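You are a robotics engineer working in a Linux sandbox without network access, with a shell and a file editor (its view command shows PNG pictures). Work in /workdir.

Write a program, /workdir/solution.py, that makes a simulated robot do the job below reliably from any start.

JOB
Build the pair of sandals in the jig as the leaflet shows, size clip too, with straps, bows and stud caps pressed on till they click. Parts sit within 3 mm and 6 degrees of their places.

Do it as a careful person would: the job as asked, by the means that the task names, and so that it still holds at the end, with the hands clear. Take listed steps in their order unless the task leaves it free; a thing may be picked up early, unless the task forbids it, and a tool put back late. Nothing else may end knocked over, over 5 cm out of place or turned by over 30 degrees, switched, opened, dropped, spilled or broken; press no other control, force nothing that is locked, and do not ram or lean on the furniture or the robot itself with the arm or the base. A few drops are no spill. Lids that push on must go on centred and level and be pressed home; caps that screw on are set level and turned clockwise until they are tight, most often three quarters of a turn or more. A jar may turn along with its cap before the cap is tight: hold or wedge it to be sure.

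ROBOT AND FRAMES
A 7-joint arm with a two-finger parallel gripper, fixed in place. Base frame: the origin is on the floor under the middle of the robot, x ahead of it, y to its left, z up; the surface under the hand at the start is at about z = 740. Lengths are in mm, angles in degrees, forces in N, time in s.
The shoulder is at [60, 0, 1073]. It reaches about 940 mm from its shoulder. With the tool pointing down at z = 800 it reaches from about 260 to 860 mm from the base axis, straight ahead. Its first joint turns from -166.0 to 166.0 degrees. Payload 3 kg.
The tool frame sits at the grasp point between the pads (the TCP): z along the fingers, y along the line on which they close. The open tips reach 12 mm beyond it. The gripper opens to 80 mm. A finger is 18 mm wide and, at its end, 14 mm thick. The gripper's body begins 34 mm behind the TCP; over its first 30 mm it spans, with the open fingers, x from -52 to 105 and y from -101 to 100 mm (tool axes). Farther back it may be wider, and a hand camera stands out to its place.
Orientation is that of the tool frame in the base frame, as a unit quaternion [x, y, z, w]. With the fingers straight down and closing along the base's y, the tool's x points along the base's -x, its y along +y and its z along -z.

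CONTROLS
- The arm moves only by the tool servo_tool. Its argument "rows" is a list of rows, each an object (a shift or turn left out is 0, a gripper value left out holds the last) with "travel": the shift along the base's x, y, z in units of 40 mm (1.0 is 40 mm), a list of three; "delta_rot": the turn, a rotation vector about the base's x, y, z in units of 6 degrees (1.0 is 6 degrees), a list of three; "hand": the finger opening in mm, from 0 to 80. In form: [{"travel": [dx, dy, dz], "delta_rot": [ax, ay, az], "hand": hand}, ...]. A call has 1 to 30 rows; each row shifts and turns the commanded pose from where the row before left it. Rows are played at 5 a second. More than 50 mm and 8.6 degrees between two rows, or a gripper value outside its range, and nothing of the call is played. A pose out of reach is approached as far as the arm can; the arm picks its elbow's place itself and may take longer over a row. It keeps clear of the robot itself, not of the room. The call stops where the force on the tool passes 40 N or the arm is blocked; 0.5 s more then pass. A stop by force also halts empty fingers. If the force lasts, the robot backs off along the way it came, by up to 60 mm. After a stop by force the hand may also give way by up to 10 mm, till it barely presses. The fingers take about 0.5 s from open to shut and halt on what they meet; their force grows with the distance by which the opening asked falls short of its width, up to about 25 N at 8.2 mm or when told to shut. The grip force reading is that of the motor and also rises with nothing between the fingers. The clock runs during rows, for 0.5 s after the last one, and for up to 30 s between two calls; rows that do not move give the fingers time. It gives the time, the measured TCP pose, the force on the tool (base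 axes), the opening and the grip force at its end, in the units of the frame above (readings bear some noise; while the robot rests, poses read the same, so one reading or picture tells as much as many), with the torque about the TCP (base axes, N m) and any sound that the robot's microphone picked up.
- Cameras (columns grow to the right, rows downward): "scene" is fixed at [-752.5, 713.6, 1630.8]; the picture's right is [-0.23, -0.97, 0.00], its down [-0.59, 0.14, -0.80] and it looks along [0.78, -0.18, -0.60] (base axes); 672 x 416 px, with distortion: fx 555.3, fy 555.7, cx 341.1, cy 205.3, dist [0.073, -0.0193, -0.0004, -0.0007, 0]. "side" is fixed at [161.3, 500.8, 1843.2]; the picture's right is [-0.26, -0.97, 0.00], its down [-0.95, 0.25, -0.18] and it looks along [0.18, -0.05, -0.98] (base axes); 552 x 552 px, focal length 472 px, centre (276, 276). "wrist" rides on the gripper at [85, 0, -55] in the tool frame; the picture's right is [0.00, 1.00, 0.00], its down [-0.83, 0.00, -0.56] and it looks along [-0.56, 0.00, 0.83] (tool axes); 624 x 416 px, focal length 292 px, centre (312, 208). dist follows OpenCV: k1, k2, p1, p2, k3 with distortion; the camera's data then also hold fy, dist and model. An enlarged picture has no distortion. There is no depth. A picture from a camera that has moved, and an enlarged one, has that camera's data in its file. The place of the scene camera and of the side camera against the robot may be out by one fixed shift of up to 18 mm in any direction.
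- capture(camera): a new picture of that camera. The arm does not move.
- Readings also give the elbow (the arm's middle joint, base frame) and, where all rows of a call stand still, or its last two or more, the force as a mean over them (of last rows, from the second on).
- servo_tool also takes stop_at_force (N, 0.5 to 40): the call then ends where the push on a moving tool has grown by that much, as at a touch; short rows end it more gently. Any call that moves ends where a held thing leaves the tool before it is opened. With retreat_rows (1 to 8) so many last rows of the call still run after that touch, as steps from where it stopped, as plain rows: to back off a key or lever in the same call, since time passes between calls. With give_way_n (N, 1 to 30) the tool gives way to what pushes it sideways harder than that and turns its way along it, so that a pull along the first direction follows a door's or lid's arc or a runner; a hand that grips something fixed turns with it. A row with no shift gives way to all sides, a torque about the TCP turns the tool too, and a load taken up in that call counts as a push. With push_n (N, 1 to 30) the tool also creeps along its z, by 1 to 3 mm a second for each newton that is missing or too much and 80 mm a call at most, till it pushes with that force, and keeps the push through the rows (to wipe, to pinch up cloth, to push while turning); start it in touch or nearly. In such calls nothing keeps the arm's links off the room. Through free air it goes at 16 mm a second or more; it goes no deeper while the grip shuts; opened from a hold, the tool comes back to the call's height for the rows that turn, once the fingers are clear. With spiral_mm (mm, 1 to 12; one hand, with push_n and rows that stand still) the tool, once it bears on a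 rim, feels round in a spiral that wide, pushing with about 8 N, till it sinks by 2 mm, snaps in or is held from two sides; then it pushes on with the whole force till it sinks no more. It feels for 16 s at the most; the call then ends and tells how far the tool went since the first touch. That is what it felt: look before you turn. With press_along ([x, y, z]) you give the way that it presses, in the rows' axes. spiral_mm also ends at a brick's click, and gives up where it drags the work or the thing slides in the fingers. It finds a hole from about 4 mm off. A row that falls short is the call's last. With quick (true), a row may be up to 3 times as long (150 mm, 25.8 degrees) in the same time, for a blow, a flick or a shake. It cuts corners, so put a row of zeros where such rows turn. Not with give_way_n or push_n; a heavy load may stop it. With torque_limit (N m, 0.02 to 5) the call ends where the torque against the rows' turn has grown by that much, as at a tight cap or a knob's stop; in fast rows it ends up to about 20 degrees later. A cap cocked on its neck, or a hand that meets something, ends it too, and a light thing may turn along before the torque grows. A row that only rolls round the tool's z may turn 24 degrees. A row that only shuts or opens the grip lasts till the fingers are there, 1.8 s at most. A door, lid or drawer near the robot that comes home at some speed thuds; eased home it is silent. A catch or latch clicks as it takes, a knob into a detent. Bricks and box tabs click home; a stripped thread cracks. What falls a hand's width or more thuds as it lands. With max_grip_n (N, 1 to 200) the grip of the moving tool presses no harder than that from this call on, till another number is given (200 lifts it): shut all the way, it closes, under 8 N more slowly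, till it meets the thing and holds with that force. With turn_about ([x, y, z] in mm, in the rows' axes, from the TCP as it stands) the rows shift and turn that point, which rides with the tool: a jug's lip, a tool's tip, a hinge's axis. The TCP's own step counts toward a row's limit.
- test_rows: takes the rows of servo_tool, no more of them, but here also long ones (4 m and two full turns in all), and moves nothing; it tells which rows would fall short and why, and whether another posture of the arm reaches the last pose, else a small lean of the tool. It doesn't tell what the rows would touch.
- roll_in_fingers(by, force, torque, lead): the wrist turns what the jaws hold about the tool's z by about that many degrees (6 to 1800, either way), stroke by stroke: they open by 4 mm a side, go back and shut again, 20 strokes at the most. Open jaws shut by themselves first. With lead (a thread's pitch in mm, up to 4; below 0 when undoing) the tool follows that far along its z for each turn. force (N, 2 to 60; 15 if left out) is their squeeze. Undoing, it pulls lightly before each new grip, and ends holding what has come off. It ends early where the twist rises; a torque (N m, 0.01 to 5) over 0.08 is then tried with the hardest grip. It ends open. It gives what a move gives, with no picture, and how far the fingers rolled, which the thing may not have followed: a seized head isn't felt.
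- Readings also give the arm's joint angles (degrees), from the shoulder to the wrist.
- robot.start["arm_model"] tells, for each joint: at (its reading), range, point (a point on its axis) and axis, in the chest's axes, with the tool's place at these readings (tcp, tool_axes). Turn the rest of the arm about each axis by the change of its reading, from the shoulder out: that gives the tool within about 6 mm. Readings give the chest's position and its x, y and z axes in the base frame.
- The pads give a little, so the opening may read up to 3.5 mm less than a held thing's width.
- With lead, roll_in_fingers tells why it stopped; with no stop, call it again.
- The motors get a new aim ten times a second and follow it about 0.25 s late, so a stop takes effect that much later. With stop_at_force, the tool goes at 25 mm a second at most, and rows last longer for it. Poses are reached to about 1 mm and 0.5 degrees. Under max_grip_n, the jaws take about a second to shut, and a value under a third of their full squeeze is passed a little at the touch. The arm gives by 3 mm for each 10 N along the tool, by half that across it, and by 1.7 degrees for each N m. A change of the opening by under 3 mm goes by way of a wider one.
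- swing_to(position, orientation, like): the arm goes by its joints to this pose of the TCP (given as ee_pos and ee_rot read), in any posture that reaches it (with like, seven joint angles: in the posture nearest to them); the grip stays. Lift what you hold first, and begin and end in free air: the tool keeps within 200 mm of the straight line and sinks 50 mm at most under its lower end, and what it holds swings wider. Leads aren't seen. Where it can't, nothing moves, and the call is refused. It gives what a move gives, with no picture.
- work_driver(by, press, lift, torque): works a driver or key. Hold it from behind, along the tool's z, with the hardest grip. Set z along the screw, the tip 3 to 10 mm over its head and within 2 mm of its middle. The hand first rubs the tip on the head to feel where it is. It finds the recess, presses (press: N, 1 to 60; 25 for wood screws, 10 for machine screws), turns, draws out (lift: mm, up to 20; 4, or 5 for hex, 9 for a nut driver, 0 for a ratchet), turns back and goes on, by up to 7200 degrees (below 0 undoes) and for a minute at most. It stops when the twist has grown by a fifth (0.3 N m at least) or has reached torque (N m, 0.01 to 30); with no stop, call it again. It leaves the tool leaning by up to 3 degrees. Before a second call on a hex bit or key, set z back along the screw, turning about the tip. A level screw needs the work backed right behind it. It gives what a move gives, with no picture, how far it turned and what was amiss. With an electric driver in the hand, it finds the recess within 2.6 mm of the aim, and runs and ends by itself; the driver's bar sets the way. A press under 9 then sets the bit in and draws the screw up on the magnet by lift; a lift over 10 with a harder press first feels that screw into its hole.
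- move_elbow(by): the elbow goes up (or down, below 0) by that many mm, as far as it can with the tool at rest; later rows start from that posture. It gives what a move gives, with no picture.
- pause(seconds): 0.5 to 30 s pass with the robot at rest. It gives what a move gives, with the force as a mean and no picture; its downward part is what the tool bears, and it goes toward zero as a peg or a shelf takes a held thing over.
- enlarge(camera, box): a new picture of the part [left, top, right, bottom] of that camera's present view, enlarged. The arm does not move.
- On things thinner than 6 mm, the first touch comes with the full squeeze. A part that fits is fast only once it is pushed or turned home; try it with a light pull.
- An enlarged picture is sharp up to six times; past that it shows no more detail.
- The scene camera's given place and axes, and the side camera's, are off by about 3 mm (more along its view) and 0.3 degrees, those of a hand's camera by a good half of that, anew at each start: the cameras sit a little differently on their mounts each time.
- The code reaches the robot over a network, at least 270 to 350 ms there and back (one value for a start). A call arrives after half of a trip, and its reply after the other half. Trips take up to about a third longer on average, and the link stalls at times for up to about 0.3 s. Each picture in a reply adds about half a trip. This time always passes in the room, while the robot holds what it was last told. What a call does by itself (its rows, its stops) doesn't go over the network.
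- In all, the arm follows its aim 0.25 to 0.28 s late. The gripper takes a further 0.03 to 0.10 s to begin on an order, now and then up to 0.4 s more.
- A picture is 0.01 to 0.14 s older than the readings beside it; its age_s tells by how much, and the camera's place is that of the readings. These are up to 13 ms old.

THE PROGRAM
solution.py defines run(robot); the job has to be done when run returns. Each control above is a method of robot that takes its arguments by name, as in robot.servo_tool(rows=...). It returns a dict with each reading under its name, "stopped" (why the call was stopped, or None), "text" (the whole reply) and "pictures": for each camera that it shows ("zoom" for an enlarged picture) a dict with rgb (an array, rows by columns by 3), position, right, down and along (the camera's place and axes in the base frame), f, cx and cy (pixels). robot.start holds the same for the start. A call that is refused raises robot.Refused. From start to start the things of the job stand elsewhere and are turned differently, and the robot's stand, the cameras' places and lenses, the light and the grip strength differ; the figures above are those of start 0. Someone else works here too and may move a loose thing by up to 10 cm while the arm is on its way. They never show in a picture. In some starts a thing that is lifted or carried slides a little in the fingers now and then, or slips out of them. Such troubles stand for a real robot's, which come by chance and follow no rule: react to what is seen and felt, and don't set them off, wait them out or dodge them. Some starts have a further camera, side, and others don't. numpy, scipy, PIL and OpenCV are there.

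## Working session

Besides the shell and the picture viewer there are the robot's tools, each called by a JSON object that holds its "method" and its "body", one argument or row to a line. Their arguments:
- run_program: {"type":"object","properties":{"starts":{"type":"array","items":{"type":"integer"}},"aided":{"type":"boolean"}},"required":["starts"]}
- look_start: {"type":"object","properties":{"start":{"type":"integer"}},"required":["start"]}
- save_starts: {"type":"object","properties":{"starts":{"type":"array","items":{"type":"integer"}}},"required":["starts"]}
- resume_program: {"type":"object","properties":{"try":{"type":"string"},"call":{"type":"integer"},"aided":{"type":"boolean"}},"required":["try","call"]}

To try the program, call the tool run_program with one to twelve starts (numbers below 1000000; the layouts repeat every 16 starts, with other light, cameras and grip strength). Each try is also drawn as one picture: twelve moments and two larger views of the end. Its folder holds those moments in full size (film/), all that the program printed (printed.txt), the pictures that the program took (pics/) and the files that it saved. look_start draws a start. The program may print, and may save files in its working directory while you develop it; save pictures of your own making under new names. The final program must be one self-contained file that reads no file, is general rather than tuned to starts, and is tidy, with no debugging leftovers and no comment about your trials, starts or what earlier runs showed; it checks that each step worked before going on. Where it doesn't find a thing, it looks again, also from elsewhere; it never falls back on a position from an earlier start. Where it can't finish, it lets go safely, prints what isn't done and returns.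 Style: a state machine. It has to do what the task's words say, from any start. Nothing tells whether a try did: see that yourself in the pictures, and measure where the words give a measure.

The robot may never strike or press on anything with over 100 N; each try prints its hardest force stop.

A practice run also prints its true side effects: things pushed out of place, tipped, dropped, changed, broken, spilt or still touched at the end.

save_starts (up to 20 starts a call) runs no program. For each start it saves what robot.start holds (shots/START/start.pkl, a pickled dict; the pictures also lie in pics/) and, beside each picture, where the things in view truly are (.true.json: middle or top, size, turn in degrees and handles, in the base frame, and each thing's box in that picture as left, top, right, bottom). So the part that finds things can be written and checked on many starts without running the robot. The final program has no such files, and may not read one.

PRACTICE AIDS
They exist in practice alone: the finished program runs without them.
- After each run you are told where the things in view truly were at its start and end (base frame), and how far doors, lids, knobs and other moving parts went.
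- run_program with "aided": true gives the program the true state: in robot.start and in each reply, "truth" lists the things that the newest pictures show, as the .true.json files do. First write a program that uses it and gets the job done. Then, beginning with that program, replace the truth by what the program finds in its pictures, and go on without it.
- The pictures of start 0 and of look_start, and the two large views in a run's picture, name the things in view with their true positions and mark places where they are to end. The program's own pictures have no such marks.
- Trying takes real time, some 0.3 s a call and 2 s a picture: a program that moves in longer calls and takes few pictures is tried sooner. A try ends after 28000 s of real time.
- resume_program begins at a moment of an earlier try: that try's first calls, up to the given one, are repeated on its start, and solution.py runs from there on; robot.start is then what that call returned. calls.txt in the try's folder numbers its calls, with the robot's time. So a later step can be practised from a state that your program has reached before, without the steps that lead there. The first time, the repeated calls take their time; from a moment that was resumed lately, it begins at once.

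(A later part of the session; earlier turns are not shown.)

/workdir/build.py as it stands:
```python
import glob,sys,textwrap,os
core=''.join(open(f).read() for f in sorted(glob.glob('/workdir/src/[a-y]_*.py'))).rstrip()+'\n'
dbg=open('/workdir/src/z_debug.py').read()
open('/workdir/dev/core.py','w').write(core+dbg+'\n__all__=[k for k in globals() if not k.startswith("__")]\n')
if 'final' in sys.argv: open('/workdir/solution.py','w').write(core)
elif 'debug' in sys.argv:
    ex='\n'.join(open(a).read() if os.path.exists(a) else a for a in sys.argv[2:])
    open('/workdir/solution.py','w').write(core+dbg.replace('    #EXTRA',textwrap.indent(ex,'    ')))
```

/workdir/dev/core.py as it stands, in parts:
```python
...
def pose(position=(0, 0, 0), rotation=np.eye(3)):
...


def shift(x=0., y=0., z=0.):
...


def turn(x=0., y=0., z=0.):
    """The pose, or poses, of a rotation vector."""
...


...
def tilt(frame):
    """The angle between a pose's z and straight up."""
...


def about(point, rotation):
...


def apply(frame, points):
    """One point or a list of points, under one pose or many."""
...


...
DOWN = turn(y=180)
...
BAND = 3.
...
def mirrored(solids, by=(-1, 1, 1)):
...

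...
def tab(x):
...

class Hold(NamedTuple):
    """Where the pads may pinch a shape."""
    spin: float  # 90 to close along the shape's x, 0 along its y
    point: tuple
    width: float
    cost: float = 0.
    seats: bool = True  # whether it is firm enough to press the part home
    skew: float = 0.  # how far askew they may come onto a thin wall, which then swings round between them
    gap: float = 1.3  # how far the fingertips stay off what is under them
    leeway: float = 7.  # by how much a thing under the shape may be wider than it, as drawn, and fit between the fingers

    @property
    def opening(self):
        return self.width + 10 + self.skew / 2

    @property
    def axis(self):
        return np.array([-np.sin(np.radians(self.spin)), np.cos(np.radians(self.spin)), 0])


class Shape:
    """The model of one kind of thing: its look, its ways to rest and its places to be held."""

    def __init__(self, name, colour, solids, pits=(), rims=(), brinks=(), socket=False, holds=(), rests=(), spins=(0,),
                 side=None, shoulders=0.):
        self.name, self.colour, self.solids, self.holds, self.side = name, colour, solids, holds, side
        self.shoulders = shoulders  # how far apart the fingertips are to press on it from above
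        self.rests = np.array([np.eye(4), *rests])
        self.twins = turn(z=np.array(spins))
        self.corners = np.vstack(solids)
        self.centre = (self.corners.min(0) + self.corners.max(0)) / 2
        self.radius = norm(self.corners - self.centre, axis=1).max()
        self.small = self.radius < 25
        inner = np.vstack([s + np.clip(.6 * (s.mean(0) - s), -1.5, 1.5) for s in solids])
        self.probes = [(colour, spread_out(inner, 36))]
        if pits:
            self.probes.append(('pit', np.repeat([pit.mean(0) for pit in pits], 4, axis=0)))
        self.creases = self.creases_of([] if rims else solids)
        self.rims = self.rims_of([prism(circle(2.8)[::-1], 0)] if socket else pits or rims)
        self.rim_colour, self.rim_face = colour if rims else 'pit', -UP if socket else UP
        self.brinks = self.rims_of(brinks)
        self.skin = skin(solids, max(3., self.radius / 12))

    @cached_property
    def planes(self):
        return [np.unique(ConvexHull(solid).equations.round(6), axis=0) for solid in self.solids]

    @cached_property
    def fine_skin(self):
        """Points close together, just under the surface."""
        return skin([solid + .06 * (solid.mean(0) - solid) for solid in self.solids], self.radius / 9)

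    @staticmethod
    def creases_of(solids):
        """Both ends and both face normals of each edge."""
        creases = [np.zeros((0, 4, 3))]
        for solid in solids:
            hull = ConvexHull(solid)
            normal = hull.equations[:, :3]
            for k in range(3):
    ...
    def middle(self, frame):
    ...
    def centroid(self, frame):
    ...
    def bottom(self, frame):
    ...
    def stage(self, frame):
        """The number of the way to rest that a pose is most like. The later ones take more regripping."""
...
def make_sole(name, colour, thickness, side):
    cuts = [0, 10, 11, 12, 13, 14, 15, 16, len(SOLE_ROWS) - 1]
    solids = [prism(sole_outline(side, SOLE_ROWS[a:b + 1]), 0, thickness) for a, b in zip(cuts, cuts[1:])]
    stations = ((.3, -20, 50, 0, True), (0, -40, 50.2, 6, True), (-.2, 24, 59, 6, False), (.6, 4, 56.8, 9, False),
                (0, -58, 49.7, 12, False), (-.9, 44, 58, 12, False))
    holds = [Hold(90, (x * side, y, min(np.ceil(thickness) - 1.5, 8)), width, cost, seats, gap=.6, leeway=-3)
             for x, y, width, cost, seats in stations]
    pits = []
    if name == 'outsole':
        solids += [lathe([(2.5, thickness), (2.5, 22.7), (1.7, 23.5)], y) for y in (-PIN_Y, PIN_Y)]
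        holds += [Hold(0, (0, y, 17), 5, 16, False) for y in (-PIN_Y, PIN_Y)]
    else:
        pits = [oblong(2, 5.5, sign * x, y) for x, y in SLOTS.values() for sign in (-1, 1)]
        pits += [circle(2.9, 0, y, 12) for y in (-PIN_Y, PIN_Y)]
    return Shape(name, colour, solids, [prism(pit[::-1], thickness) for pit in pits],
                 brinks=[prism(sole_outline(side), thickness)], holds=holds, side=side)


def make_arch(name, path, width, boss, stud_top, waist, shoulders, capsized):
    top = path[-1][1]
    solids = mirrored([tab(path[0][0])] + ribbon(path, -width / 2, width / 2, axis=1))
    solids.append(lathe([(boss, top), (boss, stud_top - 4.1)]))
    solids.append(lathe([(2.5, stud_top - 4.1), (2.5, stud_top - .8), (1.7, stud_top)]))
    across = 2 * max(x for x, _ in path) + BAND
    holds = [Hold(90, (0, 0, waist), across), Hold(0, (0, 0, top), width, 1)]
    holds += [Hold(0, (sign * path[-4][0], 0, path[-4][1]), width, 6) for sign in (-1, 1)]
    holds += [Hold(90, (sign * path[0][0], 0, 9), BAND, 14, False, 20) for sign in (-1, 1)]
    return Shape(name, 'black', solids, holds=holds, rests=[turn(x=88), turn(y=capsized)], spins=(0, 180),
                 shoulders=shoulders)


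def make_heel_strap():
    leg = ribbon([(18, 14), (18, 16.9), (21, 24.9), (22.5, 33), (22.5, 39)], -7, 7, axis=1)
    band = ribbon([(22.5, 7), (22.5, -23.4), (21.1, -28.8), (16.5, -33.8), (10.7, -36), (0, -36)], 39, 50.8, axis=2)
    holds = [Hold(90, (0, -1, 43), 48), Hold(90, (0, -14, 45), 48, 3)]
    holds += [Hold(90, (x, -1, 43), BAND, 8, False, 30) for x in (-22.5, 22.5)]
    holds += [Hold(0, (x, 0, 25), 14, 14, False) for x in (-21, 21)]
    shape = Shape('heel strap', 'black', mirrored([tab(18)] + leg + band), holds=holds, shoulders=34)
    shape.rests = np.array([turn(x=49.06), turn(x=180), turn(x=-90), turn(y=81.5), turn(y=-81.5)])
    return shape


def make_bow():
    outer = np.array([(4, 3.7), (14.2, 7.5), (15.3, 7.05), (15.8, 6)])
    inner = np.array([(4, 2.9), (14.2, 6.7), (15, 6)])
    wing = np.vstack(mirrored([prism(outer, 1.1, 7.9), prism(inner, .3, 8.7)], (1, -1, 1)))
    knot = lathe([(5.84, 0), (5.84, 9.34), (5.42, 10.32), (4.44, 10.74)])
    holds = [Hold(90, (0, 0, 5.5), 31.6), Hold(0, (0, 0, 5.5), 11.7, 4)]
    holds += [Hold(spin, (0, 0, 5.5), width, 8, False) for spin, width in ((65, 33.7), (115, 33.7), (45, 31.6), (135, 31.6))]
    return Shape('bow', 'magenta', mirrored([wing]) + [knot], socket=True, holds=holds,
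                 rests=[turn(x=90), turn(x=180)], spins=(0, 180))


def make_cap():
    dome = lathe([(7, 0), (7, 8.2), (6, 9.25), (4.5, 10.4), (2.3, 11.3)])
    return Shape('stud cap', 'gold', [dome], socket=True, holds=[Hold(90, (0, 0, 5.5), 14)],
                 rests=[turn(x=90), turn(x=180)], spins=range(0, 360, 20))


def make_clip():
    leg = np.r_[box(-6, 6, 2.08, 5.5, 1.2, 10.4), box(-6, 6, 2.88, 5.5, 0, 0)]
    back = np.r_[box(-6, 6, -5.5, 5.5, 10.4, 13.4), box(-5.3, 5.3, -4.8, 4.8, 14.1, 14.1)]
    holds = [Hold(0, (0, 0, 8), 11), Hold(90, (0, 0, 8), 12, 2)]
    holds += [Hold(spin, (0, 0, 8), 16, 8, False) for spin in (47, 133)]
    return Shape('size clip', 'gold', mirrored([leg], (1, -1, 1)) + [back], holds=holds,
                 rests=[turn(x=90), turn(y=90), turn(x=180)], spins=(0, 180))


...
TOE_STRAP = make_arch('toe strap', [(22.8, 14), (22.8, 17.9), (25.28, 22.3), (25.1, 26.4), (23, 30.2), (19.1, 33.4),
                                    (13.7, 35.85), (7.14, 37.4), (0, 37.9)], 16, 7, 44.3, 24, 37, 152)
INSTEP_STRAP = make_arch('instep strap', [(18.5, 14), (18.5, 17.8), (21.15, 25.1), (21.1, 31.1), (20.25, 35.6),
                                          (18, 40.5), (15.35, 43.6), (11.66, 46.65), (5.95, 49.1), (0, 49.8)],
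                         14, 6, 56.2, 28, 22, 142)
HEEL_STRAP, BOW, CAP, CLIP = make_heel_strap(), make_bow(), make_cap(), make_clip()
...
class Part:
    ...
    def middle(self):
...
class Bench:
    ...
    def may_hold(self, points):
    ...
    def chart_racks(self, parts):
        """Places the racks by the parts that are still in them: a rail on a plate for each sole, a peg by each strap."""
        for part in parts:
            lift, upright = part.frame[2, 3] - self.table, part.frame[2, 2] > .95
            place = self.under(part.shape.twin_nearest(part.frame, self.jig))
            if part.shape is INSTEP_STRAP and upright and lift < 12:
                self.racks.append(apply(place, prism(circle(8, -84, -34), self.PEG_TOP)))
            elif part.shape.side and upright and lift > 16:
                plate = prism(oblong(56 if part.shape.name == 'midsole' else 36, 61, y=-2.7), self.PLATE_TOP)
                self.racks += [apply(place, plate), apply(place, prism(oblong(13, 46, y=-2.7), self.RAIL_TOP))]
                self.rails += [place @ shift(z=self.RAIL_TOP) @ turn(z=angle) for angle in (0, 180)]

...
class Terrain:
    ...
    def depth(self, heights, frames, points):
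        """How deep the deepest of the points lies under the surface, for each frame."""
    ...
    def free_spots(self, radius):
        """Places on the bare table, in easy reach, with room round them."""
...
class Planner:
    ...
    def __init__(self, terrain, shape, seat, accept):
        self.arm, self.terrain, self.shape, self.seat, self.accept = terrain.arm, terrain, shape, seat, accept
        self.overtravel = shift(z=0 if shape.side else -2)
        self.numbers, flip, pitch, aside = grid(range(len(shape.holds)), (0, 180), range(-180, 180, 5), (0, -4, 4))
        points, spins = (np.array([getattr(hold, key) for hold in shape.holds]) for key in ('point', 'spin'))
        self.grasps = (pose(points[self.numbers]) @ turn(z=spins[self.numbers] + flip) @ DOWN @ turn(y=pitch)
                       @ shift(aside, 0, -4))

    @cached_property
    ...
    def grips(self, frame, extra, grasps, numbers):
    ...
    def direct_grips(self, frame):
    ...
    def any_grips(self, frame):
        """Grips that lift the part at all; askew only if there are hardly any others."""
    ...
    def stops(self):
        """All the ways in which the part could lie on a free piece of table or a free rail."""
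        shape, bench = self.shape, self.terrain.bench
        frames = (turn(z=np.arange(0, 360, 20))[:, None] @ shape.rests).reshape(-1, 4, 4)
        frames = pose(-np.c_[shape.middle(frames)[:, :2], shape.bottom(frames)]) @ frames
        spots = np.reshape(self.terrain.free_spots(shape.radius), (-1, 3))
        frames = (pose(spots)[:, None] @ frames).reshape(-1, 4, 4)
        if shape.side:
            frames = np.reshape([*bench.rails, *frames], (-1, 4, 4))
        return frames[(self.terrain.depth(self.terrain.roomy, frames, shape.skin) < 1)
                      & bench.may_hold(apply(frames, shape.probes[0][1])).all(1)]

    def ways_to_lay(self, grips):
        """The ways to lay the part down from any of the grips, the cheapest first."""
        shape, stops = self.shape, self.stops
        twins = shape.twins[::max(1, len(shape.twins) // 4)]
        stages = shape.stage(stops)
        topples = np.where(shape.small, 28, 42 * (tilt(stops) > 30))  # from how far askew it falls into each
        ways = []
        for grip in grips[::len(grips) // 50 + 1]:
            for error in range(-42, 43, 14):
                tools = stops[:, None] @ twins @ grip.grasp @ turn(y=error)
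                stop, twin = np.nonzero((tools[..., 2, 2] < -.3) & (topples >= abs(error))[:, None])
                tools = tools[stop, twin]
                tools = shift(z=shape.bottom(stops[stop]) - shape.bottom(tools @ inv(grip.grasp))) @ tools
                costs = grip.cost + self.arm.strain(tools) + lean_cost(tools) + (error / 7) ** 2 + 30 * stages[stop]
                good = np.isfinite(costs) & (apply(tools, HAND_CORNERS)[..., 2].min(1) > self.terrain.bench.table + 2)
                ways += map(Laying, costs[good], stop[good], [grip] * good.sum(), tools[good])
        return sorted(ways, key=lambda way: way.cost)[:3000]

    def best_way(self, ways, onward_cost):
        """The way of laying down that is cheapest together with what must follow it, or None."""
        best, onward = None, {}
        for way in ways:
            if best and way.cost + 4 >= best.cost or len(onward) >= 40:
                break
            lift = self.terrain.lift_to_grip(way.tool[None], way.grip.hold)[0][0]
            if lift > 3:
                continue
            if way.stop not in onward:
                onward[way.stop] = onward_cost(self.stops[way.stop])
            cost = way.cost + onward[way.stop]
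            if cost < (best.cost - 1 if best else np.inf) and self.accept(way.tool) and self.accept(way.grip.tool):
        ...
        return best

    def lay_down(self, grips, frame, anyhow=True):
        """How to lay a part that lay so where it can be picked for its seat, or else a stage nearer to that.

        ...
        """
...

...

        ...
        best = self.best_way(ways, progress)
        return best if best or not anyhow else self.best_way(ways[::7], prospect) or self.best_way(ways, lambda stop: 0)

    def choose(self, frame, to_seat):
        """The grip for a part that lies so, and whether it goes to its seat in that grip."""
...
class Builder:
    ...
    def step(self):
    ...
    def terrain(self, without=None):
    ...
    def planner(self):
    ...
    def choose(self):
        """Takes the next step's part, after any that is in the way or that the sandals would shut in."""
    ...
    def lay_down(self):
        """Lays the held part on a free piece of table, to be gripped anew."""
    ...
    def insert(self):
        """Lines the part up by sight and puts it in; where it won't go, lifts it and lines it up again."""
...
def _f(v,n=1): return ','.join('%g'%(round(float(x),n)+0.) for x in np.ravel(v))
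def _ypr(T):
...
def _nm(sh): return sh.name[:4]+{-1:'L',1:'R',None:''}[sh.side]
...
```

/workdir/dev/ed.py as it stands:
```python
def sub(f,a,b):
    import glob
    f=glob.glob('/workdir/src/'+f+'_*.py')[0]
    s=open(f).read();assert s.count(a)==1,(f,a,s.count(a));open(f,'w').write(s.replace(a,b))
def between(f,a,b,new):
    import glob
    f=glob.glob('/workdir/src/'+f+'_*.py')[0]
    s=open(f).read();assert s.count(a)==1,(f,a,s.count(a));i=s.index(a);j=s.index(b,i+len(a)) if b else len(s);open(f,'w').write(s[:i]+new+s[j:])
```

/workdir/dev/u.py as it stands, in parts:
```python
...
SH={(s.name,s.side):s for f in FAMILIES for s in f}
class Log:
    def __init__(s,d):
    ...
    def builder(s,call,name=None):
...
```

```bash
cd /workdir && cat > /tmp/e1.py <<'E'
import sys; sys.path.insert(0,'dev')
from ed import *
sub('a',"turn(x=180), turn(x=-90), turn(y=81.5)","turn(x=-90), turn(x=180), turn(y=81.5)")
E
python3 /tmp/e1.py && python3 build.py && cd dev && time python3 t_ng.py 031_start53:700 032_start57:568 032_start57:597 032_start57:736 031_start49:723; cat > t_st.py <<'E'
from u import *
for a in sys.argv[1:]:
    r,c=a.split(':'); L=Log(r); b=L.builder(int(c),'PICK'); P=b.planner(); p=b.part; J=b.bench.to_jig; sh=p.shape
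    c_,g_,n_=P.seating
    print(a,'seating',len(c_),{n:sorted(set(np.round(np.degrees(np.arctan2(g_[n_==n][:,1,2],-g_[n_==n][:,2,2]))).astype(int).tolist())) for n in set(n_.tolist())})
    st=sh.stage(P.stops)
    for s in sorted(set(st)):
        S=P.stops[st==s]; D=[P.direct_grips(T) for T in S] if s<2 else []
        print(' stage',s,len(S),'direct',[(_f(apply(J,sh.middle(T))[:2],0),round(_ypr(J@T@inv(sh.rests[s]))[0]),round(d[0].cost)) for T,d in zip(S,D) if d][:14])
    W=P.ways_to_lay(P.any_grips(p.frame)); print(' ways',len(W),[(s,sum(st[w.stop]==s for w in W),len({w.stop for w in W if st[w.stop]==s})) for s in set(st.tolist())])
E
python3 t_st.py 031_start53:700 032_start57:568
```

```text
031_start53:700 heel 290.7,-201.5,7.7/103.7,-89.9,-3.1 any 144 direct 0 stops 540 lay (31, 0, '-416,-174,6.9/-169.6,-89.8,-34.6') 34s shove ('250,-216,59', '-0.1,-0.2,-1', '42,24,0') 1s
032_start57:568 heel 331.9,233.5,6/-142.7,-89.8,-173 any 13 direct 0 stops 540 lay (42, 1, '303.2,149.5,7.1/165.4,-89.8,-139.6') 31s shove ('312,270,58', '0,0.4,-0.9', '-12,-46,0') 0s
032_start57:597 heel -206.5,-199.5,51.6/-94.7,0,179.9 any 159 direct 0 stops 540 lay (111, 1, '347,153.3,7/165.4,-89.8,100.4') 1s shove ('-210,-220,65', '0.1,-0.2,-1', '14,24,0') 0s
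032_start57:736 heel -235,-185.9,51.3/45.1,-0.1,-179.9 any 142 direct 0 stops 540 lay (67, 0, '-234.7,-187.1,50.8/45,-0.1,-179.9') 2s shove ('-220,-178,64', '0,0,-1', '20,20,0') 0s
031_start49:723 heel -122.9,161.7,19.1/6.6,3.1,-81.5 any 27 direct 0 stops 540 lay (162, 5, '62.4,-193.8,50.8/-155,0,180') 1s shove ('-144,151,60', '0,0,-1', '27,-7,0') 0s
031_start53:700 seating 134 {0: [-55, -50, -45, -40, -35, -30, -25, -20, -15, -10, -5, 0, 5, 10], 1: [-50, -45, -40, -35, -30, -25, -20, -15, -10, -5, 0, 5, 10]}
 stage 0 108 direct [('-66,-180', 45, 22), ('-66,-180', 65, 5), ('-66,-180', 85, 12), ('-66,-180', 125, 5), ('-66,-180', 145, 3), ('-66,-180', 165, 6), ('-66,-180', -175, 6), ('-66,-180', -155, 6), ('-66,-180', -135, 10), ('-66,-180', -95, 9), ('-66,-180', -75, 7), ('-66,-180', -55, 9), ('-66,-180', -35, 22), ('-66,-180', -15, 22)]
 stage 1 108 direct []
 stage 2 108 direct []
 stage 3 108 direct []
 stage 4 108 direct []
 ways 3000 [(0, np.int64(0), 0), (1, np.int64(3000), 108), (2, np.int64(0), 0), (3, np.int64(0), 0), (4, np.int64(0), 0)]
032_start57:568 seating 123 {0: [-55, -50, -45, -40, -35, -30, -25, -20, -15, -10, -5, 0, 5], 1: [-50, -45, -40, -35, -30, -25, -20, -15, -10, -5, 0, 5]}
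 stage 0 108 direct [('234,158', 45, 3), ('234,158', 65, 3), ('234,158', 85, 3), ('234,158', 105, 3), ('234,158', 125, 14), ('234,158', 165, 9), ('234,158', -175, 10), ('234,158', -155, 9), ('234,158', -135, 7), ('234,158', -115, 18), ('234,158', -55, 13), ('234,158', -35, 5), ('234,158', -15, 6), ('234,158', 5, 5)]
 stage 1 108 direct []
 stage 2 108 direct []
 stage 3 108 direct []
 stage 4 108 direct []
 ways 3000 [(0, np.int64(0), 0), (1, np.int64(2964), 93), (2, np.int64(36), 36), (3, np.int64(0), 0), (4, np.int64(0), 0)]
real	1m12.288s
user	1m11.618s
sys	0m0.859s
```

```bash
cd /workdir && sed -n 3,5p runs/032_start57/out.txt | cut -c1-700; grep -n '!!' runs/032_start57/out.txt | head; cat > /tmp/e1.py <<'E'
import sys; sys.path.insert(0,'dev')
from ed import *
sub('a','''    def __init__(self, name, colour, solids, pits=(), rims=(), brinks=(), socket=False, holds=(), rests=(), spins=(0,),
                 side=None, shoulders=0.):''','''    def __init__(self, name, colour, solids, pits=(), rims=(), brinks=(), socket=False, holds=(), rests=(Rest(),),
                 spins=(0,), side=None, shoulders=0.):''')
sub('a','''        self.rests = np.array([np.eye(4), *rests])
''','''        about_x, about_y, self.basins = np.transpose(rests)
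        self.rests = turn(about_x, about_y)
''')
sub('a','''class Shape:''','''class Rest(NamedTuple):
    """A way for a shape to lie on the table."""
    x: float = 0.  # its turn from upright about its x
    y: float = 0.
    basin: float = 0.  # from how far askew it falls into this way when it is let go


class Shape:''')
sub('a','''    return Shape(name, 'black', solids, holds=holds, rests=[turn(x=88), turn(y=capsized)], spins=(0, 180),
                 shoulders=shoulders)''','''    rests = [Rest(), Rest(x=88, basin=42), Rest(y=capsized)]
    return Shape(name, 'black', solids, holds=holds, rests=rests, spins=(0, 180), shoulders=shoulders)''')
between('a',"    shape = Shape('heel strap',","\n\ndef make_bow",'''    rests = [Rest(x=49.06, basin=56), Rest(x=180, basin=42), Rest(x=-90, basin=42), Rest(y=81.5), Rest(y=-81.5)]
    return Shape('heel strap', 'black', mirrored([tab(18)] + leg + band), holds=holds, rests=rests, shoulders=34)
''')
sub('a','''    return Shape('bow', 'magenta', mirrored([wing]) + [knot], socket=True, holds=holds,
                 rests=[turn(x=90), turn(x=180)], spins=(0, 180))''','''    return Shape('bow', 'magenta', mirrored([wing]) + [knot], socket=True, holds=holds,
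                 rests=[Rest(x, basin=28) for x in (0, 90, 180)], spins=(0, 180))''')
sub('a',"rests=[turn(x=90), turn(x=180)], spins=range","rests=[Rest(x, basin=28) for x in (0, 90, 180)], spins=range")
sub('a',"rests=[turn(x=90), turn(y=90), turn(x=180)], spins","rests=[Rest(x, y, 28) for x, y in ((0, 0), (90, 0), (0, 90), (180, 0))], spins")
sub('c','''        topples = np.where(shape.small, 28, 42 * (tilt(stops) > 30))  # from how far askew it falls into each
''','')
sub('c',"for error in range(-42, 43, 14):","for error in range(-56, 57, 14):")
sub('c',"(topples >= abs(error))","(shape.basins[stages] >= abs(error))")
sub('c',"+ (error / 7) ** 2 + 30 * stages[stop]","+ abs(error) / 2 + 30 * stages[stop]")
E
python3 /tmp/e1.py && python3 build.py && cd dev && cat > t_gr.py <<'E'
from u import *
r,c=sys.argv[1].split(':'); L=Log(r); b=L.builder(int(c),'PICK'); rng=np.random.default_rng(0)
for sh in [SH[n,None] for n in sys.argv[2:]]:
    b.part.shape=sh; P=b.planner(); st=sh.stage(P.stops); allst=P.stops
    for s in sorted(set(st)):
        o=[]
        for T in rng.permutation(allst[st==s])[:14]:
            G=P.any_grips(T); ok='d' if P.direct_grips(T) else ''
            for s2 in sorted(set(st)-{s}):
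                P.stops=allst[st==s2]
                if P.best_way(P.ways_to_lay(G),lambda x:0): ok+=str(s2)
            o.append(ok or '-')
        print(sh.name,s,' '.join(o))
E
time python3 t_gr.py 032_start57:568 'heel strap' 'toe strap' 'instep strap' bow 'stud cap' 'size clip'
```

```text
  jig 366.7,467.4,739.8/-45,0.2,0 mount 2.6,1.1,0/0,-0.2,0 [176. 156. 121.]
[c25 v11] SURVEY
  outsL(156,-84,32) outsR(-174,-73,32) midsL(-263,-83,27) midsR(245,-82,27) footR(-353,-94,23) footL(335,-80,23) heel(245,211,7)t49 toe (-260,169,22) heel(-421,66,8)t49 toe (245,-203,23) inst(-257,70,34) inst(270,64,34) bow(-22,-159,7) bow(117,-213,7) stud(85,143,7)t90 stud(53,-175,5)t90 stud(44,177,4)t90 
54:!! pick: the part slipped from the fingers
124:!! lay_down: the part slipped from the fingers
230:!! Not done: right heel strap, left bow, right bow, left stud cap, right stud cap, left size clip
heel strap 0 d2 d1 d2 1 d1 d12 d d1 d d d1 d d d1
heel strap 1 04 - 2 02 2 0 24 23 0 4 023 023 23 02
heel strap 2 1 1 01 01 1 01 01 1 1 01 01 01 1 1
heel strap 3 1 1 1 - 1 1 1 1 - 1 1 1 1 1
heel strap 4 1 1 1 1 1 1 1 1 1 1 1 1 1 1
toe strap 0 1 1 1 1 1 1 1 1 1 1 1 1 1 1
toe strap 1 2 - - - 2 2 - - - - - - 0 -
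toe strap 2 1 1 1 1 1 1 1 1 1 1 1 1 1 1
instep strap 0 1 1 1 1 1 1 1 1 1 1 1 1 1 1
instep strap 1 0 - - - - - - - - - 0 - 0 0
instep strap 2 - 1 1 1 1 1 1 1 1 1 1 1 1 1
bow 0 d d d1 d1 d1 d1 d1 d1 d1 d1 d1 d d1 d1
bow 1 2 0 2 02 0 0 - 0 02 - 2 02 2 02
bow 2 1 1 1 1 1 1 1 1 1 - - 1 1 1
stud cap 0 d1 d1 d1 d1 d1 d1 d1 d1 d1 d1 d1 d1 d1 d1
stud cap 1 d0 d0 d02 d02 02 2 2 02 0 2 2 d0 02 2
stud cap 2 1 1 1 1 1 1 1 1 1 1 1 1 1 1
size clip 0 d12 d12 d12 d2 d1 d12 d12 d2 d12 d12 d12 d12 d12 d12
size clip 1 0 3 3 3 0 03 3 03 0 - - 03 03 3
size clip 2 3 3 03 03 3 03 d03 - 0 03 03 0 3 0
size clip 3 2 12 1 12 12 2 12 12 12 12 12 12 12 12
real	4m15.238s
user	4m13.107s
sys	0m3.372s
```

```bash
cd /workdir && sed -n '50,58p;118,142p' runs/032_start57/out.txt | cut -c1-250; grep -B6 -A12 'slipped' runs/032_start59/out.txt | cut -c1-200; cd dev; cat > t_gr2.py <<'E'
from u import *
rng=np.random.default_rng(0)
for r in sys.argv[1:]:
    L=Log(r); done=set()
    for e in L.states:
        if e['name']!='PICK': continue
        b=L.builder(e['call'],'PICK'); sh=b.part.shape
        if sh not in (TOE_STRAP,INSTEP_STRAP) or b.step.shape is not sh or (sh,b.step.side) in done: continue
        done.add((sh,b.step.side)); P=b.planner(); st=sh.stage(P.stops); S=P.stops[st==1]
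        D=[P.direct_grips(T) for T in S]; c=[round(d[0].cost) for d in D if d]
        print(r,_nm(sh),b.step.side,len(S),'direct',len(c),sorted(c)[:6],flush=True)
E
(OMP_NUM_THREADS=1 python3 t_gr2.py 032_start56 032_start57 032_start58 > /tmp/a.txt 2>&1 & OMP_NUM_THREADS=1 python3 t_gr2.py 032_start60 032_start61 032_start62 > /tmp/b.txt 2>&1; wait); cat /tmp/a.txt /tmp/b.txt
```

```text
  -> footL 335.2,-77,19.8/1.5,-0.1,0  footL:0.87 footR:0.76 
[c209 v63] PICK
  grip cost 5 hold 0 pad 0,9 lean 0 strain 1  1s
    c220 {'stopped in row 7': 'the held thing left the tool; the commanded pose is now the measured one'} F -0.3,-0.1,0.2 w 0.0
!! pick: the part slipped from the fingers
[c220 v64] RECOVER
[c221 v64] SURVEY
  footR(-353,-94,23) footL(336,-79,22) heel(245,211,7)t49 toe (-260,169,22) heel(-421,66,8)t49 toe (245,-203,23) inst(-257,70,34) inst(270,64,34) bow(-22,-159,7) bow(117,-213,7) stud(85,143,7)t90 stud(53,-175,5)t90 stud(44,177,4)t90 
[c242 v74] LOCATE left footbed | footbed try 2 443s
[c448 v128] LOCATE left heel strap | heel strap try 0 777s
  -> heel 273.6,211.8,2/-87.3,49.1,-0.1  toe :0.22 inst:0.16 heel:0.72 
[c454 v131] PICK
  grip cost 1 hold 0 pad 0,4 lean 1 strain 1 VIA 3s
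[c468 v132] LAY_DOWN
    c474 {'stopped in row 8': 'the held thing left the tool; the commanded pose is now the measured one'} F 0.3,0,-0.8 w 0.0
!! lay_down: the part slipped from the fingers
[c474 v133] RECOVER
[c475 v133] SURVEY
  heel(-421,66,8)t49 heel(319,256,22)t90 bow(-22,-159,6) bow(117,-213,7) size(84,143,6) stud(53,-175,5)t90 stud(44,177,4)t90 
[c496 v143] LOCATE left heel strap | heel strap try 2 855s
  -> heel -436.6,91.3,2.7/31,49,0.1  toe :0.28 inst:0.20 heel:0.79 
[c502 v146] PICK
  grip cost 12 hold 3 pad 0,4 lean 14 strain 0 VIA 3s
[c516 v147] LAY_DOWN
[c528 v149] LOCATE left heel strap | heel strap try 3 917s
  -> heel 352.3,172.4,1.8/-55.7,48.9,-0.2  toe :0.26 inst:0.12 heel:0.73 
[c535 v152] PICK
  grip cost 3 hold 0 pad 0,4 lean 24 strain 1  1s
    elbow 540 60,53,-34,96,19,22,37,244,234,1209 -> 38,46,-10,95,-24,23,64 292,163,1235 None
[c548 v153] CARRY
[c552 v154] INSERT
  press True 5-0 aim -0.1,-0.3,17.8/0.1,0.4,0.3 end -0.2,-0.1,1.1/0.1,0.3,0.3
[c557 v155] VERIFY
  seen footL 0.73 1.4,-0.4,-0.1/0.1,-0.1,0 | heel 0.74 0.2,-0.3,-0.1/-0.5,-0.1,0
[c213 v61] LOCATE right footbed | footbed try 0 424s
  -> footR -362.4,-126.6,20/4.8,0,0  footL:0.75 footR:0.86 
[c219 v64] PICK
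  grip cost 4 hold 0 pad 0,9 lean 0 strain 0  1s
[c231 v65] CARRY
    c234 {'stopped in row 9': 'the held thing left the tool; the commanded pose is now the measured one'} F 2.7,-0.7,-0.8 w 0.0
!! carry: the part slipped from the fingers
[c234 v66] RECOVER
[c235 v66] SURVEY
  footR(-324,-103,15)t12 heel(312,135,7)t49 heel(-183,153,8)t49 toe (-40,141,22) toe (136,144,22) inst(240,69,34) inst(-245,57,34) bow(74,-155,6) bow(-20,-136,6) size(-112,-158,8) stud(126,-207,6) stu
[c256 v76] LOCATE right footbed | footbed try 2 481s
  -> footR -323.8,-100.9,13.7/4.2,0.7,12.1  footL:0.75 footR:0.86 
[c262 v79] PICK
  grip cost 18 hold 5 pad 4,7 lean 12 strain 0 VIA 1s
[c275 v80] LAY_DOWN
[c285 v82] LOCATE right footbed | footbed try 3 525s
  -> footR 155.1,-71.5,20/-5.5,0,0  footL:0.78 footR:0.90 
[c292 v85] PICK
  grip cost 4 hold 0 pad 0,9 lean 0 strain 1  1s
--
[c409 v116] LOCATE right toe strap | toe strap try 0 739s
  -> toe  136.2,143.8,-0.3/135.3,0,0  toe :0.86 inst:0.06 heel:0.12 
[c415 v119] PICK
  grip cost 6 hold 0 pad -2,8 lean 25 strain 1  1s
[c426 v120] CARRY
    c429 {'stopped in row 9': 'the held thing left the tool; the commanded pose is now the measured one'} F -0.5,-0.6,-0.2 w 0.1
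!! carry: the part slipped from the fingers
[c429 v121] RECOVER
[c430 v121] SURVEY
  heel(312,135,7)t49 heel(-183,153,8)t49 inst(240,69,34) inst(-245,57,34) toe (55,169,8)t91 bow(73,-155,6) bow(376,-204,6) size(-112,-158,7) stud(126,-207,6) stud(59,136,6) 
[c451 v131] LOCATE right toe strap | toe strap try 2 811s
  -> toe  45.2,149.4,7.7/114,89.9,38.5  toe :0.68 inst:0.22 heel:0.28 
[c457 v134] PICK
  grip cost 24 hold 5 pad -3,8 lean 35 strain 3 VIA 2s
[c469 v135] LAY_DOWN
  v135 in hand 0.29/0.65 moved 0.4,0,-2.2/-0.9,-0.1,2.3 w 3.3 
[c480 v137] LOCATE right toe strap | toe strap try 3 875s
  -> toe  -421.5,-185.7,8.3/-13.4,-89.7,-175.1  toe :0.72 inst:0.14 heel:0.16 
[c487 v140] PICK
032_start56 toe  -1 107 direct 13 [19, 19, 19, 20, 21, 21]
032_start56 toe  1 107 direct 12 [24, 24, 24, 24, 26, 26]
032_start56 inst -1 108 direct 3 [24, 25, 26]
032_start56 inst 1 108 direct 3 [26, 27, 28]
032_start57 toe  -1 108 direct 19 [15, 15, 15, 15, 15, 16]
032_start57 toe  1 108 direct 19 [15, 15, 15, 15, 16, 16]
032_start57 inst -1 108 direct 7 [22, 22, 23, 23, 23, 23]
032_start57 inst 1 108 direct 7 [23, 23, 23, 23, 23, 23]
032_start58 toe  -1 108 direct 0 []
032_start58 toe  1 108 direct 22 [21, 21, 22, 22, 22, 22]
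032_start58 inst -1 106 direct 10 [22, 22, 23, 23, 23, 23]
032_start58 inst 1 106 direct 10 [22, 22, 23, 23, 23, 23]
032_start60 toe  -1 108 direct 8 [19, 20, 20, 21, 21, 21]
032_start60 toe  1 108 direct 0 []
032_start60 inst -1 108 direct 6 [23, 23, 23, 23, 25, 26]
032_start60 inst 1 108 direct 0 []
032_start61 toe  -1 108 direct 6 [15, 16, 16, 17, 17, 18]
032_start61 toe  1 108 direct 10 [16, 17, 17, 17, 17, 18]
032_start61 inst -1 108 direct 5 [23, 23, 24, 24, 25]
032_start61 inst 1 108 direct 5 [23, 24, 25, 25, 25]
032_start62 toe  -1 108 direct 13 [15, 15, 15, 15, 15, 15]
032_start62 toe  1 108 direct 14 [15, 15, 15, 15, 15, 15]
032_start62 inst -1 108 direct 8 [23, 23, 23, 23, 23, 24]
032_start62 inst 1 108 direct 8 [23, 23, 23, 23, 24, 24]
```

```bash
cd /workdir/dev; cat > t_gr3.py <<'E'
from u import *
for r,name,side in (('032_start58','toe strap',-1),('032_start60','toe strap',1),('032_start60','instep strap',1),('032_start56','instep strap',1)):
    L=Log(r)
    for e in L.states:
        if e['name']!='PICK': continue
        b=L.builder(e['call'],'PICK'); sh=b.part.shape
        if sh.name==name and b.step.shape is sh and b.step.side==side: break
    P=b.planner(); J=b.bench.to_jig; c_,g_,n_=P.seating
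    print(r,name,side,'spots',[_f(apply(J,s)[:2],0) for s in P.terrain.free_spots(sh.radius)])
    for fl in (1,-1):
        g=g_[(n_==0)&(g_[:,0,1]*fl>0)]; a=np.round(np.degrees(np.arctan2(g[:,2,0],-g[:,2,2]))); print('  seating pitch (camera up +)',a.min(),a.max())
    st=sh.stage(P.stops); S=P.stops[st==1]; o=[]
    for T in S:
        G=P.grips(T,0,P.grasps[P.numbers==0],P.numbers[P.numbers==0]); a=[np.degrees(np.arctan2(g.grasp[2,0],-g.grasp[2,2])) for g in G]
        o.append(round(min(a,key=abs)) if a else 999)
    print('  best pick',sorted(o,key=abs)[:12])
    F=[]
    for rail in b.bench.rails:
        for h in (60,75,90,105,120):
            T=turn(z=h)@sh.rests[1]; F.append(rail@shift(*-sh.centroid(T)[:2],-sh.bottom(T))@T)
    c=[round(d[0].cost) for d in map(P.direct_grips,F) if d]; print('  rails',len(F),len(c),sorted(c)[:8])
E
python3 t_gr3.py
```

```text
032_start58 toe strap -1 spots ['-110,-192', '-328,-202', '374,-194', '90,-196', '-232,-212', '0,-206']
  seating pitch (camera up +) -35.0 35.0
  seating pitch (camera up +) -35.0 35.0
  best pick [-35, -35, -35, -35, -35, -35, -35, -35, -35, -35, -35, -35]
  rails 60 6 [14, 14, 14, 14, 16, 22]
032_start60 toe strap 1 spots ['-10,-180', '-332,-198', '318,-198', '-100,-180', '228,-202', '-422,-206']
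  seating pitch (camera up +) -30.0 40.0
  seating pitch (camera up +) -30.0 40.0
  best pick [-35, -35, -35, -35, -35, -35, -35, -35, -35, -40, -40, -40]
  rails 60 2 [17, 17]
032_start60 instep strap 1 spots ['-12,-180', '-332,-198', '318,-198', '-102,-180', '228,-202', '-422,-206']
  seating pitch (camera up +) -35.0 50.0
  seating pitch (camera up +) -35.0 50.0
  best pick [-35, -35, -35, -35, -35, -35, -40, -40, -40, -40, -40, -40]
  rails 60 3 [16, 19, 24]
032_start56 instep strap 1 spots ['86,-194', '-406,-198', '200,-206', '-48,-162', '290,-212', '-178,-196']
  seating pitch (camera up +) -45.0 50.0
  seating pitch (camera up +) -45.0 50.0
  best pick [-35, -35, -35, -35, -35, -40, -40, -40, -40, -40, -40, -40]
  rails 60 31 [17, 18, 21, 23, 24, 26, 26, 26]
```

```bash
cd /workdir && cat > /tmp/e1.py <<'E'
import sys; sys.path.insert(0,'dev')
from ed import *
sub('a',"spins=(0,), side=None, shoulders=0.):","spins=(0,), side=None, shoulders=0., perches=()):")
sub('a','''        about_x, about_y, self.basins''','''        self.perches = perches  # the headings in which it can lie on a rail of the racks
        about_x, about_y, self.basins''')
sub('a',"holds=holds, side=side)","holds=holds, side=side, perches=(0,))")
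sub('a',"spins=(0, 180), shoulders=shoulders)","spins=(0, 180), shoulders=shoulders,\n                 perches=(75, 90, 105))")
sub('c',"place @ shift(z=self.RAIL_TOP) @ turn(z=angle)","place @ shift(0, -2.7, self.RAIL_TOP) @ turn(z=angle)")
between('c',"        frames = (turn(z=np.arange(0, 360, 20))[:, None] @ shape.rests)","        return frames[(self.terrain.depth",'''        places = [pose(spot) @ turn(z=heading) for spot in self.terrain.free_spots(shape.radius)
                  for heading in range(0, 360, 20)]
        places += [rail @ turn(z=heading) for rail in bench.rails for heading in shape.perches]
        rests = pose(-np.c_[shape.middle(shape.rests)[:, :2], shape.bottom(shape.rests)]) @ shape.rests
        frames = (np.reshape(places, (-1, 1, 4, 4)) @ rests).reshape(-1, 4, 4)
''')
sub('c','''    def best_way(self, ways, onward_cost):''','''    def best_way(self, ways, onward_cost, most_stops=150):''')
sub('c',"len(onward) >= 40:","len(onward) >= most_stops:")
sub('c',"self.best_way(ways[::7], prospect) or","self.best_way(ways[::7], prospect, 40) or")
sub('c','''        return best if best or not anyhow else self.best_way(ways[::7], prospect, 40) or self.best_way(ways, lambda stop: 0)''','''        if best or not anyhow:
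            return best
        return self.best_way(ways[::7], prospect, 40) or self.best_way(ways, lambda stop: 0)''')
E
python3 /tmp/e1.py && python3 build.py && cd dev && cat > t_ch.py <<'E'
"""simulated chain of regrips from random resting poses"""
from u import *
rng=np.random.default_rng(1)
names=sys.argv[1].split(','); N=int(sys.argv[2])
for r in sys.argv[3:]:
    L=Log(r); done=set()
    for e in L.states:
        if e['name']!='PICK': continue
        b=L.builder(e['call'],'PICK'); sh=b.part.shape
        if sh.name[:4].strip() not in names or b.step.shape is not sh or (sh,b.step.side) in done: continue
        done.add((sh,b.step.side)); P=b.planner(); st=sh.stage(P.stops); o=[]; t=time.time()
        for k in range(N):
            s=1+k%(len(sh.rests)-1)
            while 1:
                T=b.bench.jig@shift(rng.uniform(-330,330),rng.uniform(-200,200))@turn(z=rng.uniform(0,360))@sh.rests[s]; T=shift(z=b.bench.table-sh.bottom(T))@T
                if P.terrain.depth(P.terrain.exact,T[None],sh.skin)[0]<1 and b.bench.may_hold(sh.middle(T)): break
            w=str(s); T0=T
            for n in range(6):
                g,ok=P.choose(T,True)
                if g is None: w+='X(%s)'%_f(apply(b.bench.to_jig,sh.middle(T))[:2],0); break
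                if ok: w+='d'; break
                way=P.lay_down([g._replace(cost=0)],T); T=P.stops[way.stop]@shift(*rng.normal(0,.7,2))
                T=about(sh.middle(T),turn(z=rng.normal(0,2)))@T; w+=str(sh.stage(T))+'r'*int(sh.bottom(T)-b.bench.table>10)
            o.append(w)
        print(r,_nm(sh),b.step.side,' '.join(o),'%.0fs'%(time.time()-t),flush=True)
E
(OMP_NUM_THREADS=1 timeout 560 python3 t_ch.py toe,inst,heel 4 032_start58 032_start57 > /tmp/a.txt 2>&1 & OMP_NUM_THREADS=1 timeout 560 python3 t_ch.py toe,inst,heel 4 032_start60 032_start56 > /tmp/b.txt 2>&1; wait); cat /tmp/a.txt /tmp/b.txt
```

```text
032_start58 toe  -1 1X(-317,123) 21r0rd 11rd 21rd 10s
032_start58 toe  1 1X(167,139) 22r1rd 10rd 21rd 14s
032_start58 inst -1 1X(278,12) 21rd 11rd 21rd 13s
032_start58 inst 1 11rd 21rd 11rd 21rd 19s
032_start58 heel -1 1X(-275,176) 2110d 310d 4110d 103s
032_start58 heel 1 10d 20d 310d 4110d 45s
032_start57 toe  -1 1X(169,125) 21rd 11rd 21rd 10s
032_start57 toe  1 11rd 221rd 11rd 221rd 35s
032_start57 inst -1 11rd 21rd 11rd 21rd 18s
032_start57 inst 1 11rd 21rd 11rd 21rd 16s
032_start57 heel -1 110d 2X(-322,135) 311110d 410d 178s
032_start57 heel 1 110d 2110d 310d 4110d 91s
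032_start60 toe  -1 11rd 21rd 11rd 21rd 14s
032_start60 toe  1 11rd 21rd 11rd 21rd 17s
032_start60 inst -1 11rd 21rd 10rd 21rd 15s
032_start60 inst 1 10rd 21rd 10rd 21rd 9s
032_start60 heel -1 110d 2110d 310d 410d 45s
032_start60 heel 1 110d 2110d 310d 4110d 114s
032_start56 toe  -1 11rd 21rd 1X(-79,179) 21r0rd 14s
032_start56 toe  1 11rd 21rd 1X(169,125) 21rd 13s
032_start56 inst -1 1X(-63,146) 21rd 11rd 21rd 14s
032_start56 inst 1 11rd 21rd 11rd 22r1rd 28s
032_start56 heel -1 110d 2X(28,131) 310d 4X(286,183) 55s
032_start56 heel 1 1110d 2110d 310d 4110d 102s
```

```bash
cd /workdir && cat > /tmp/e1.py <<'E'
import sys; sys.path.insert(0,'dev')
from ed import *
sub('a','''    gap: float = 1.3 ''','''    cant: float = 0.  # a further turn of the closing line, about the shape's y
    gap: float = 1.3 ''')
sub('a','''    @property
    def axis(self):
        return np.array([-np.sin(np.radians(self.spin)), np.cos(np.radians(self.spin)), 0])
''','''    @cached_property
    def frame(self):
        """The pose at the hold whose y is the closing line."""
        return pose(self.point) @ turn(y=self.cant) @ turn(z=self.spin)

    @property
    def axis(self):
        return self.frame[:3, 1]
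''')
sub('a','class Hold(NamedTuple):','@dataclass(frozen=True)\nclass Hold:')
sub('c','''        points, spins = (np.array([getattr(hold, key) for hold in shape.holds]) for key in ('point', 'spin'))
        self.grasps = (pose(points[self.numbers]) @ turn(z=spins[self.numbers] + flip) @ DOWN @ turn(y=pitch)
                       @ shift(aside, 0, -4))
''','''        holds = np.array([hold.frame for hold in shape.holds])[self.numbers]
        self.grasps = holds @ turn(z=flip) @ DOWN @ turn(y=pitch) @ shift(aside, 0, -4)
''')
sub('a','''    rests = [Rest(), Rest(x=88''','''    for start, end in np.array([path[-5:-3], path[-4:-2]]):
        (x, z), slope = (start + end) / 2, np.degrees(np.arctan2(*(end - start)))
        holds += [Hold(90, (sign * x, 0, z), BAND + 1.5, 20, False, 20, sign * slope) for sign in (-1, 1)]
    rests = [Rest(), Rest(x=88''')
sub('a','''    rests = [Rest(x=49.06''','''    holds += [Hold(90, (x, y, 45), 11.8, 20, False, cant=90) for x, y in ((-22.5, -18), (22.5, -18), (0, -36))]
    holds += [Hold(0, (0, -36, 45), BAND, 24, False, 20)]
    rests = [Rest(x=49.06''')
E
cp -r src src_032; python3 /tmp/e1.py && python3 build.py && cd dev && python3 - <<'E'
from u import *
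for s in (TOE_STRAP,INSTEP_STRAP,HEEL_STRAP):
    for h in s.holds[6:]: print(s.name,np.round(h.point,1),h.axis,h.width)
E
grep -n "class\b.*Unpickler" -A3 ../src/z_debug.py
```

```text
toe strap [-21.    0.   31.8] [-0.63  0.    0.77] 4.5
toe strap [21.   0.  31.8] [-0.63  0.   -0.77] 4.5
toe strap [-16.4   0.   34.6] [-0.41  0.    0.91] 4.5
toe strap [16.4  0.  34.6] [-0.41  0.   -0.91] 4.5
instep strap [-16.7   0.   42. ] [-0.76  0.    0.65] 4.5
instep strap [16.7  0.  42. ] [-0.76  0.   -0.65] 4.5
instep strap [-13.5   0.   45.1] [-0.64  0.    0.77] 4.5
instep strap [13.5  0.  45.1] [-0.64  0.   -0.77] 4.5
heel strap [-22.5 -18.   45. ] [-0.  0.  1.] 11.8
heel strap [ 22.5 -18.   45. ] [-0.  0.  1.] 11.8
heel strap [  0 -36  45] [-0.  0.  1.] 11.8
heel strap [  0 -36  45] [0. 1. 0.] 3.0
33:    class U(_pk.Unpickler):
34-        def persistent_load(s,p): return _SH[p[1]] if p[0]=='shape' else bench if p[0]=='bench' else globals()[p[1]] if p[0]=='class' else None
35-    return U(io.BytesIO(e['frozen'])).load()
36-def _load(d):
```

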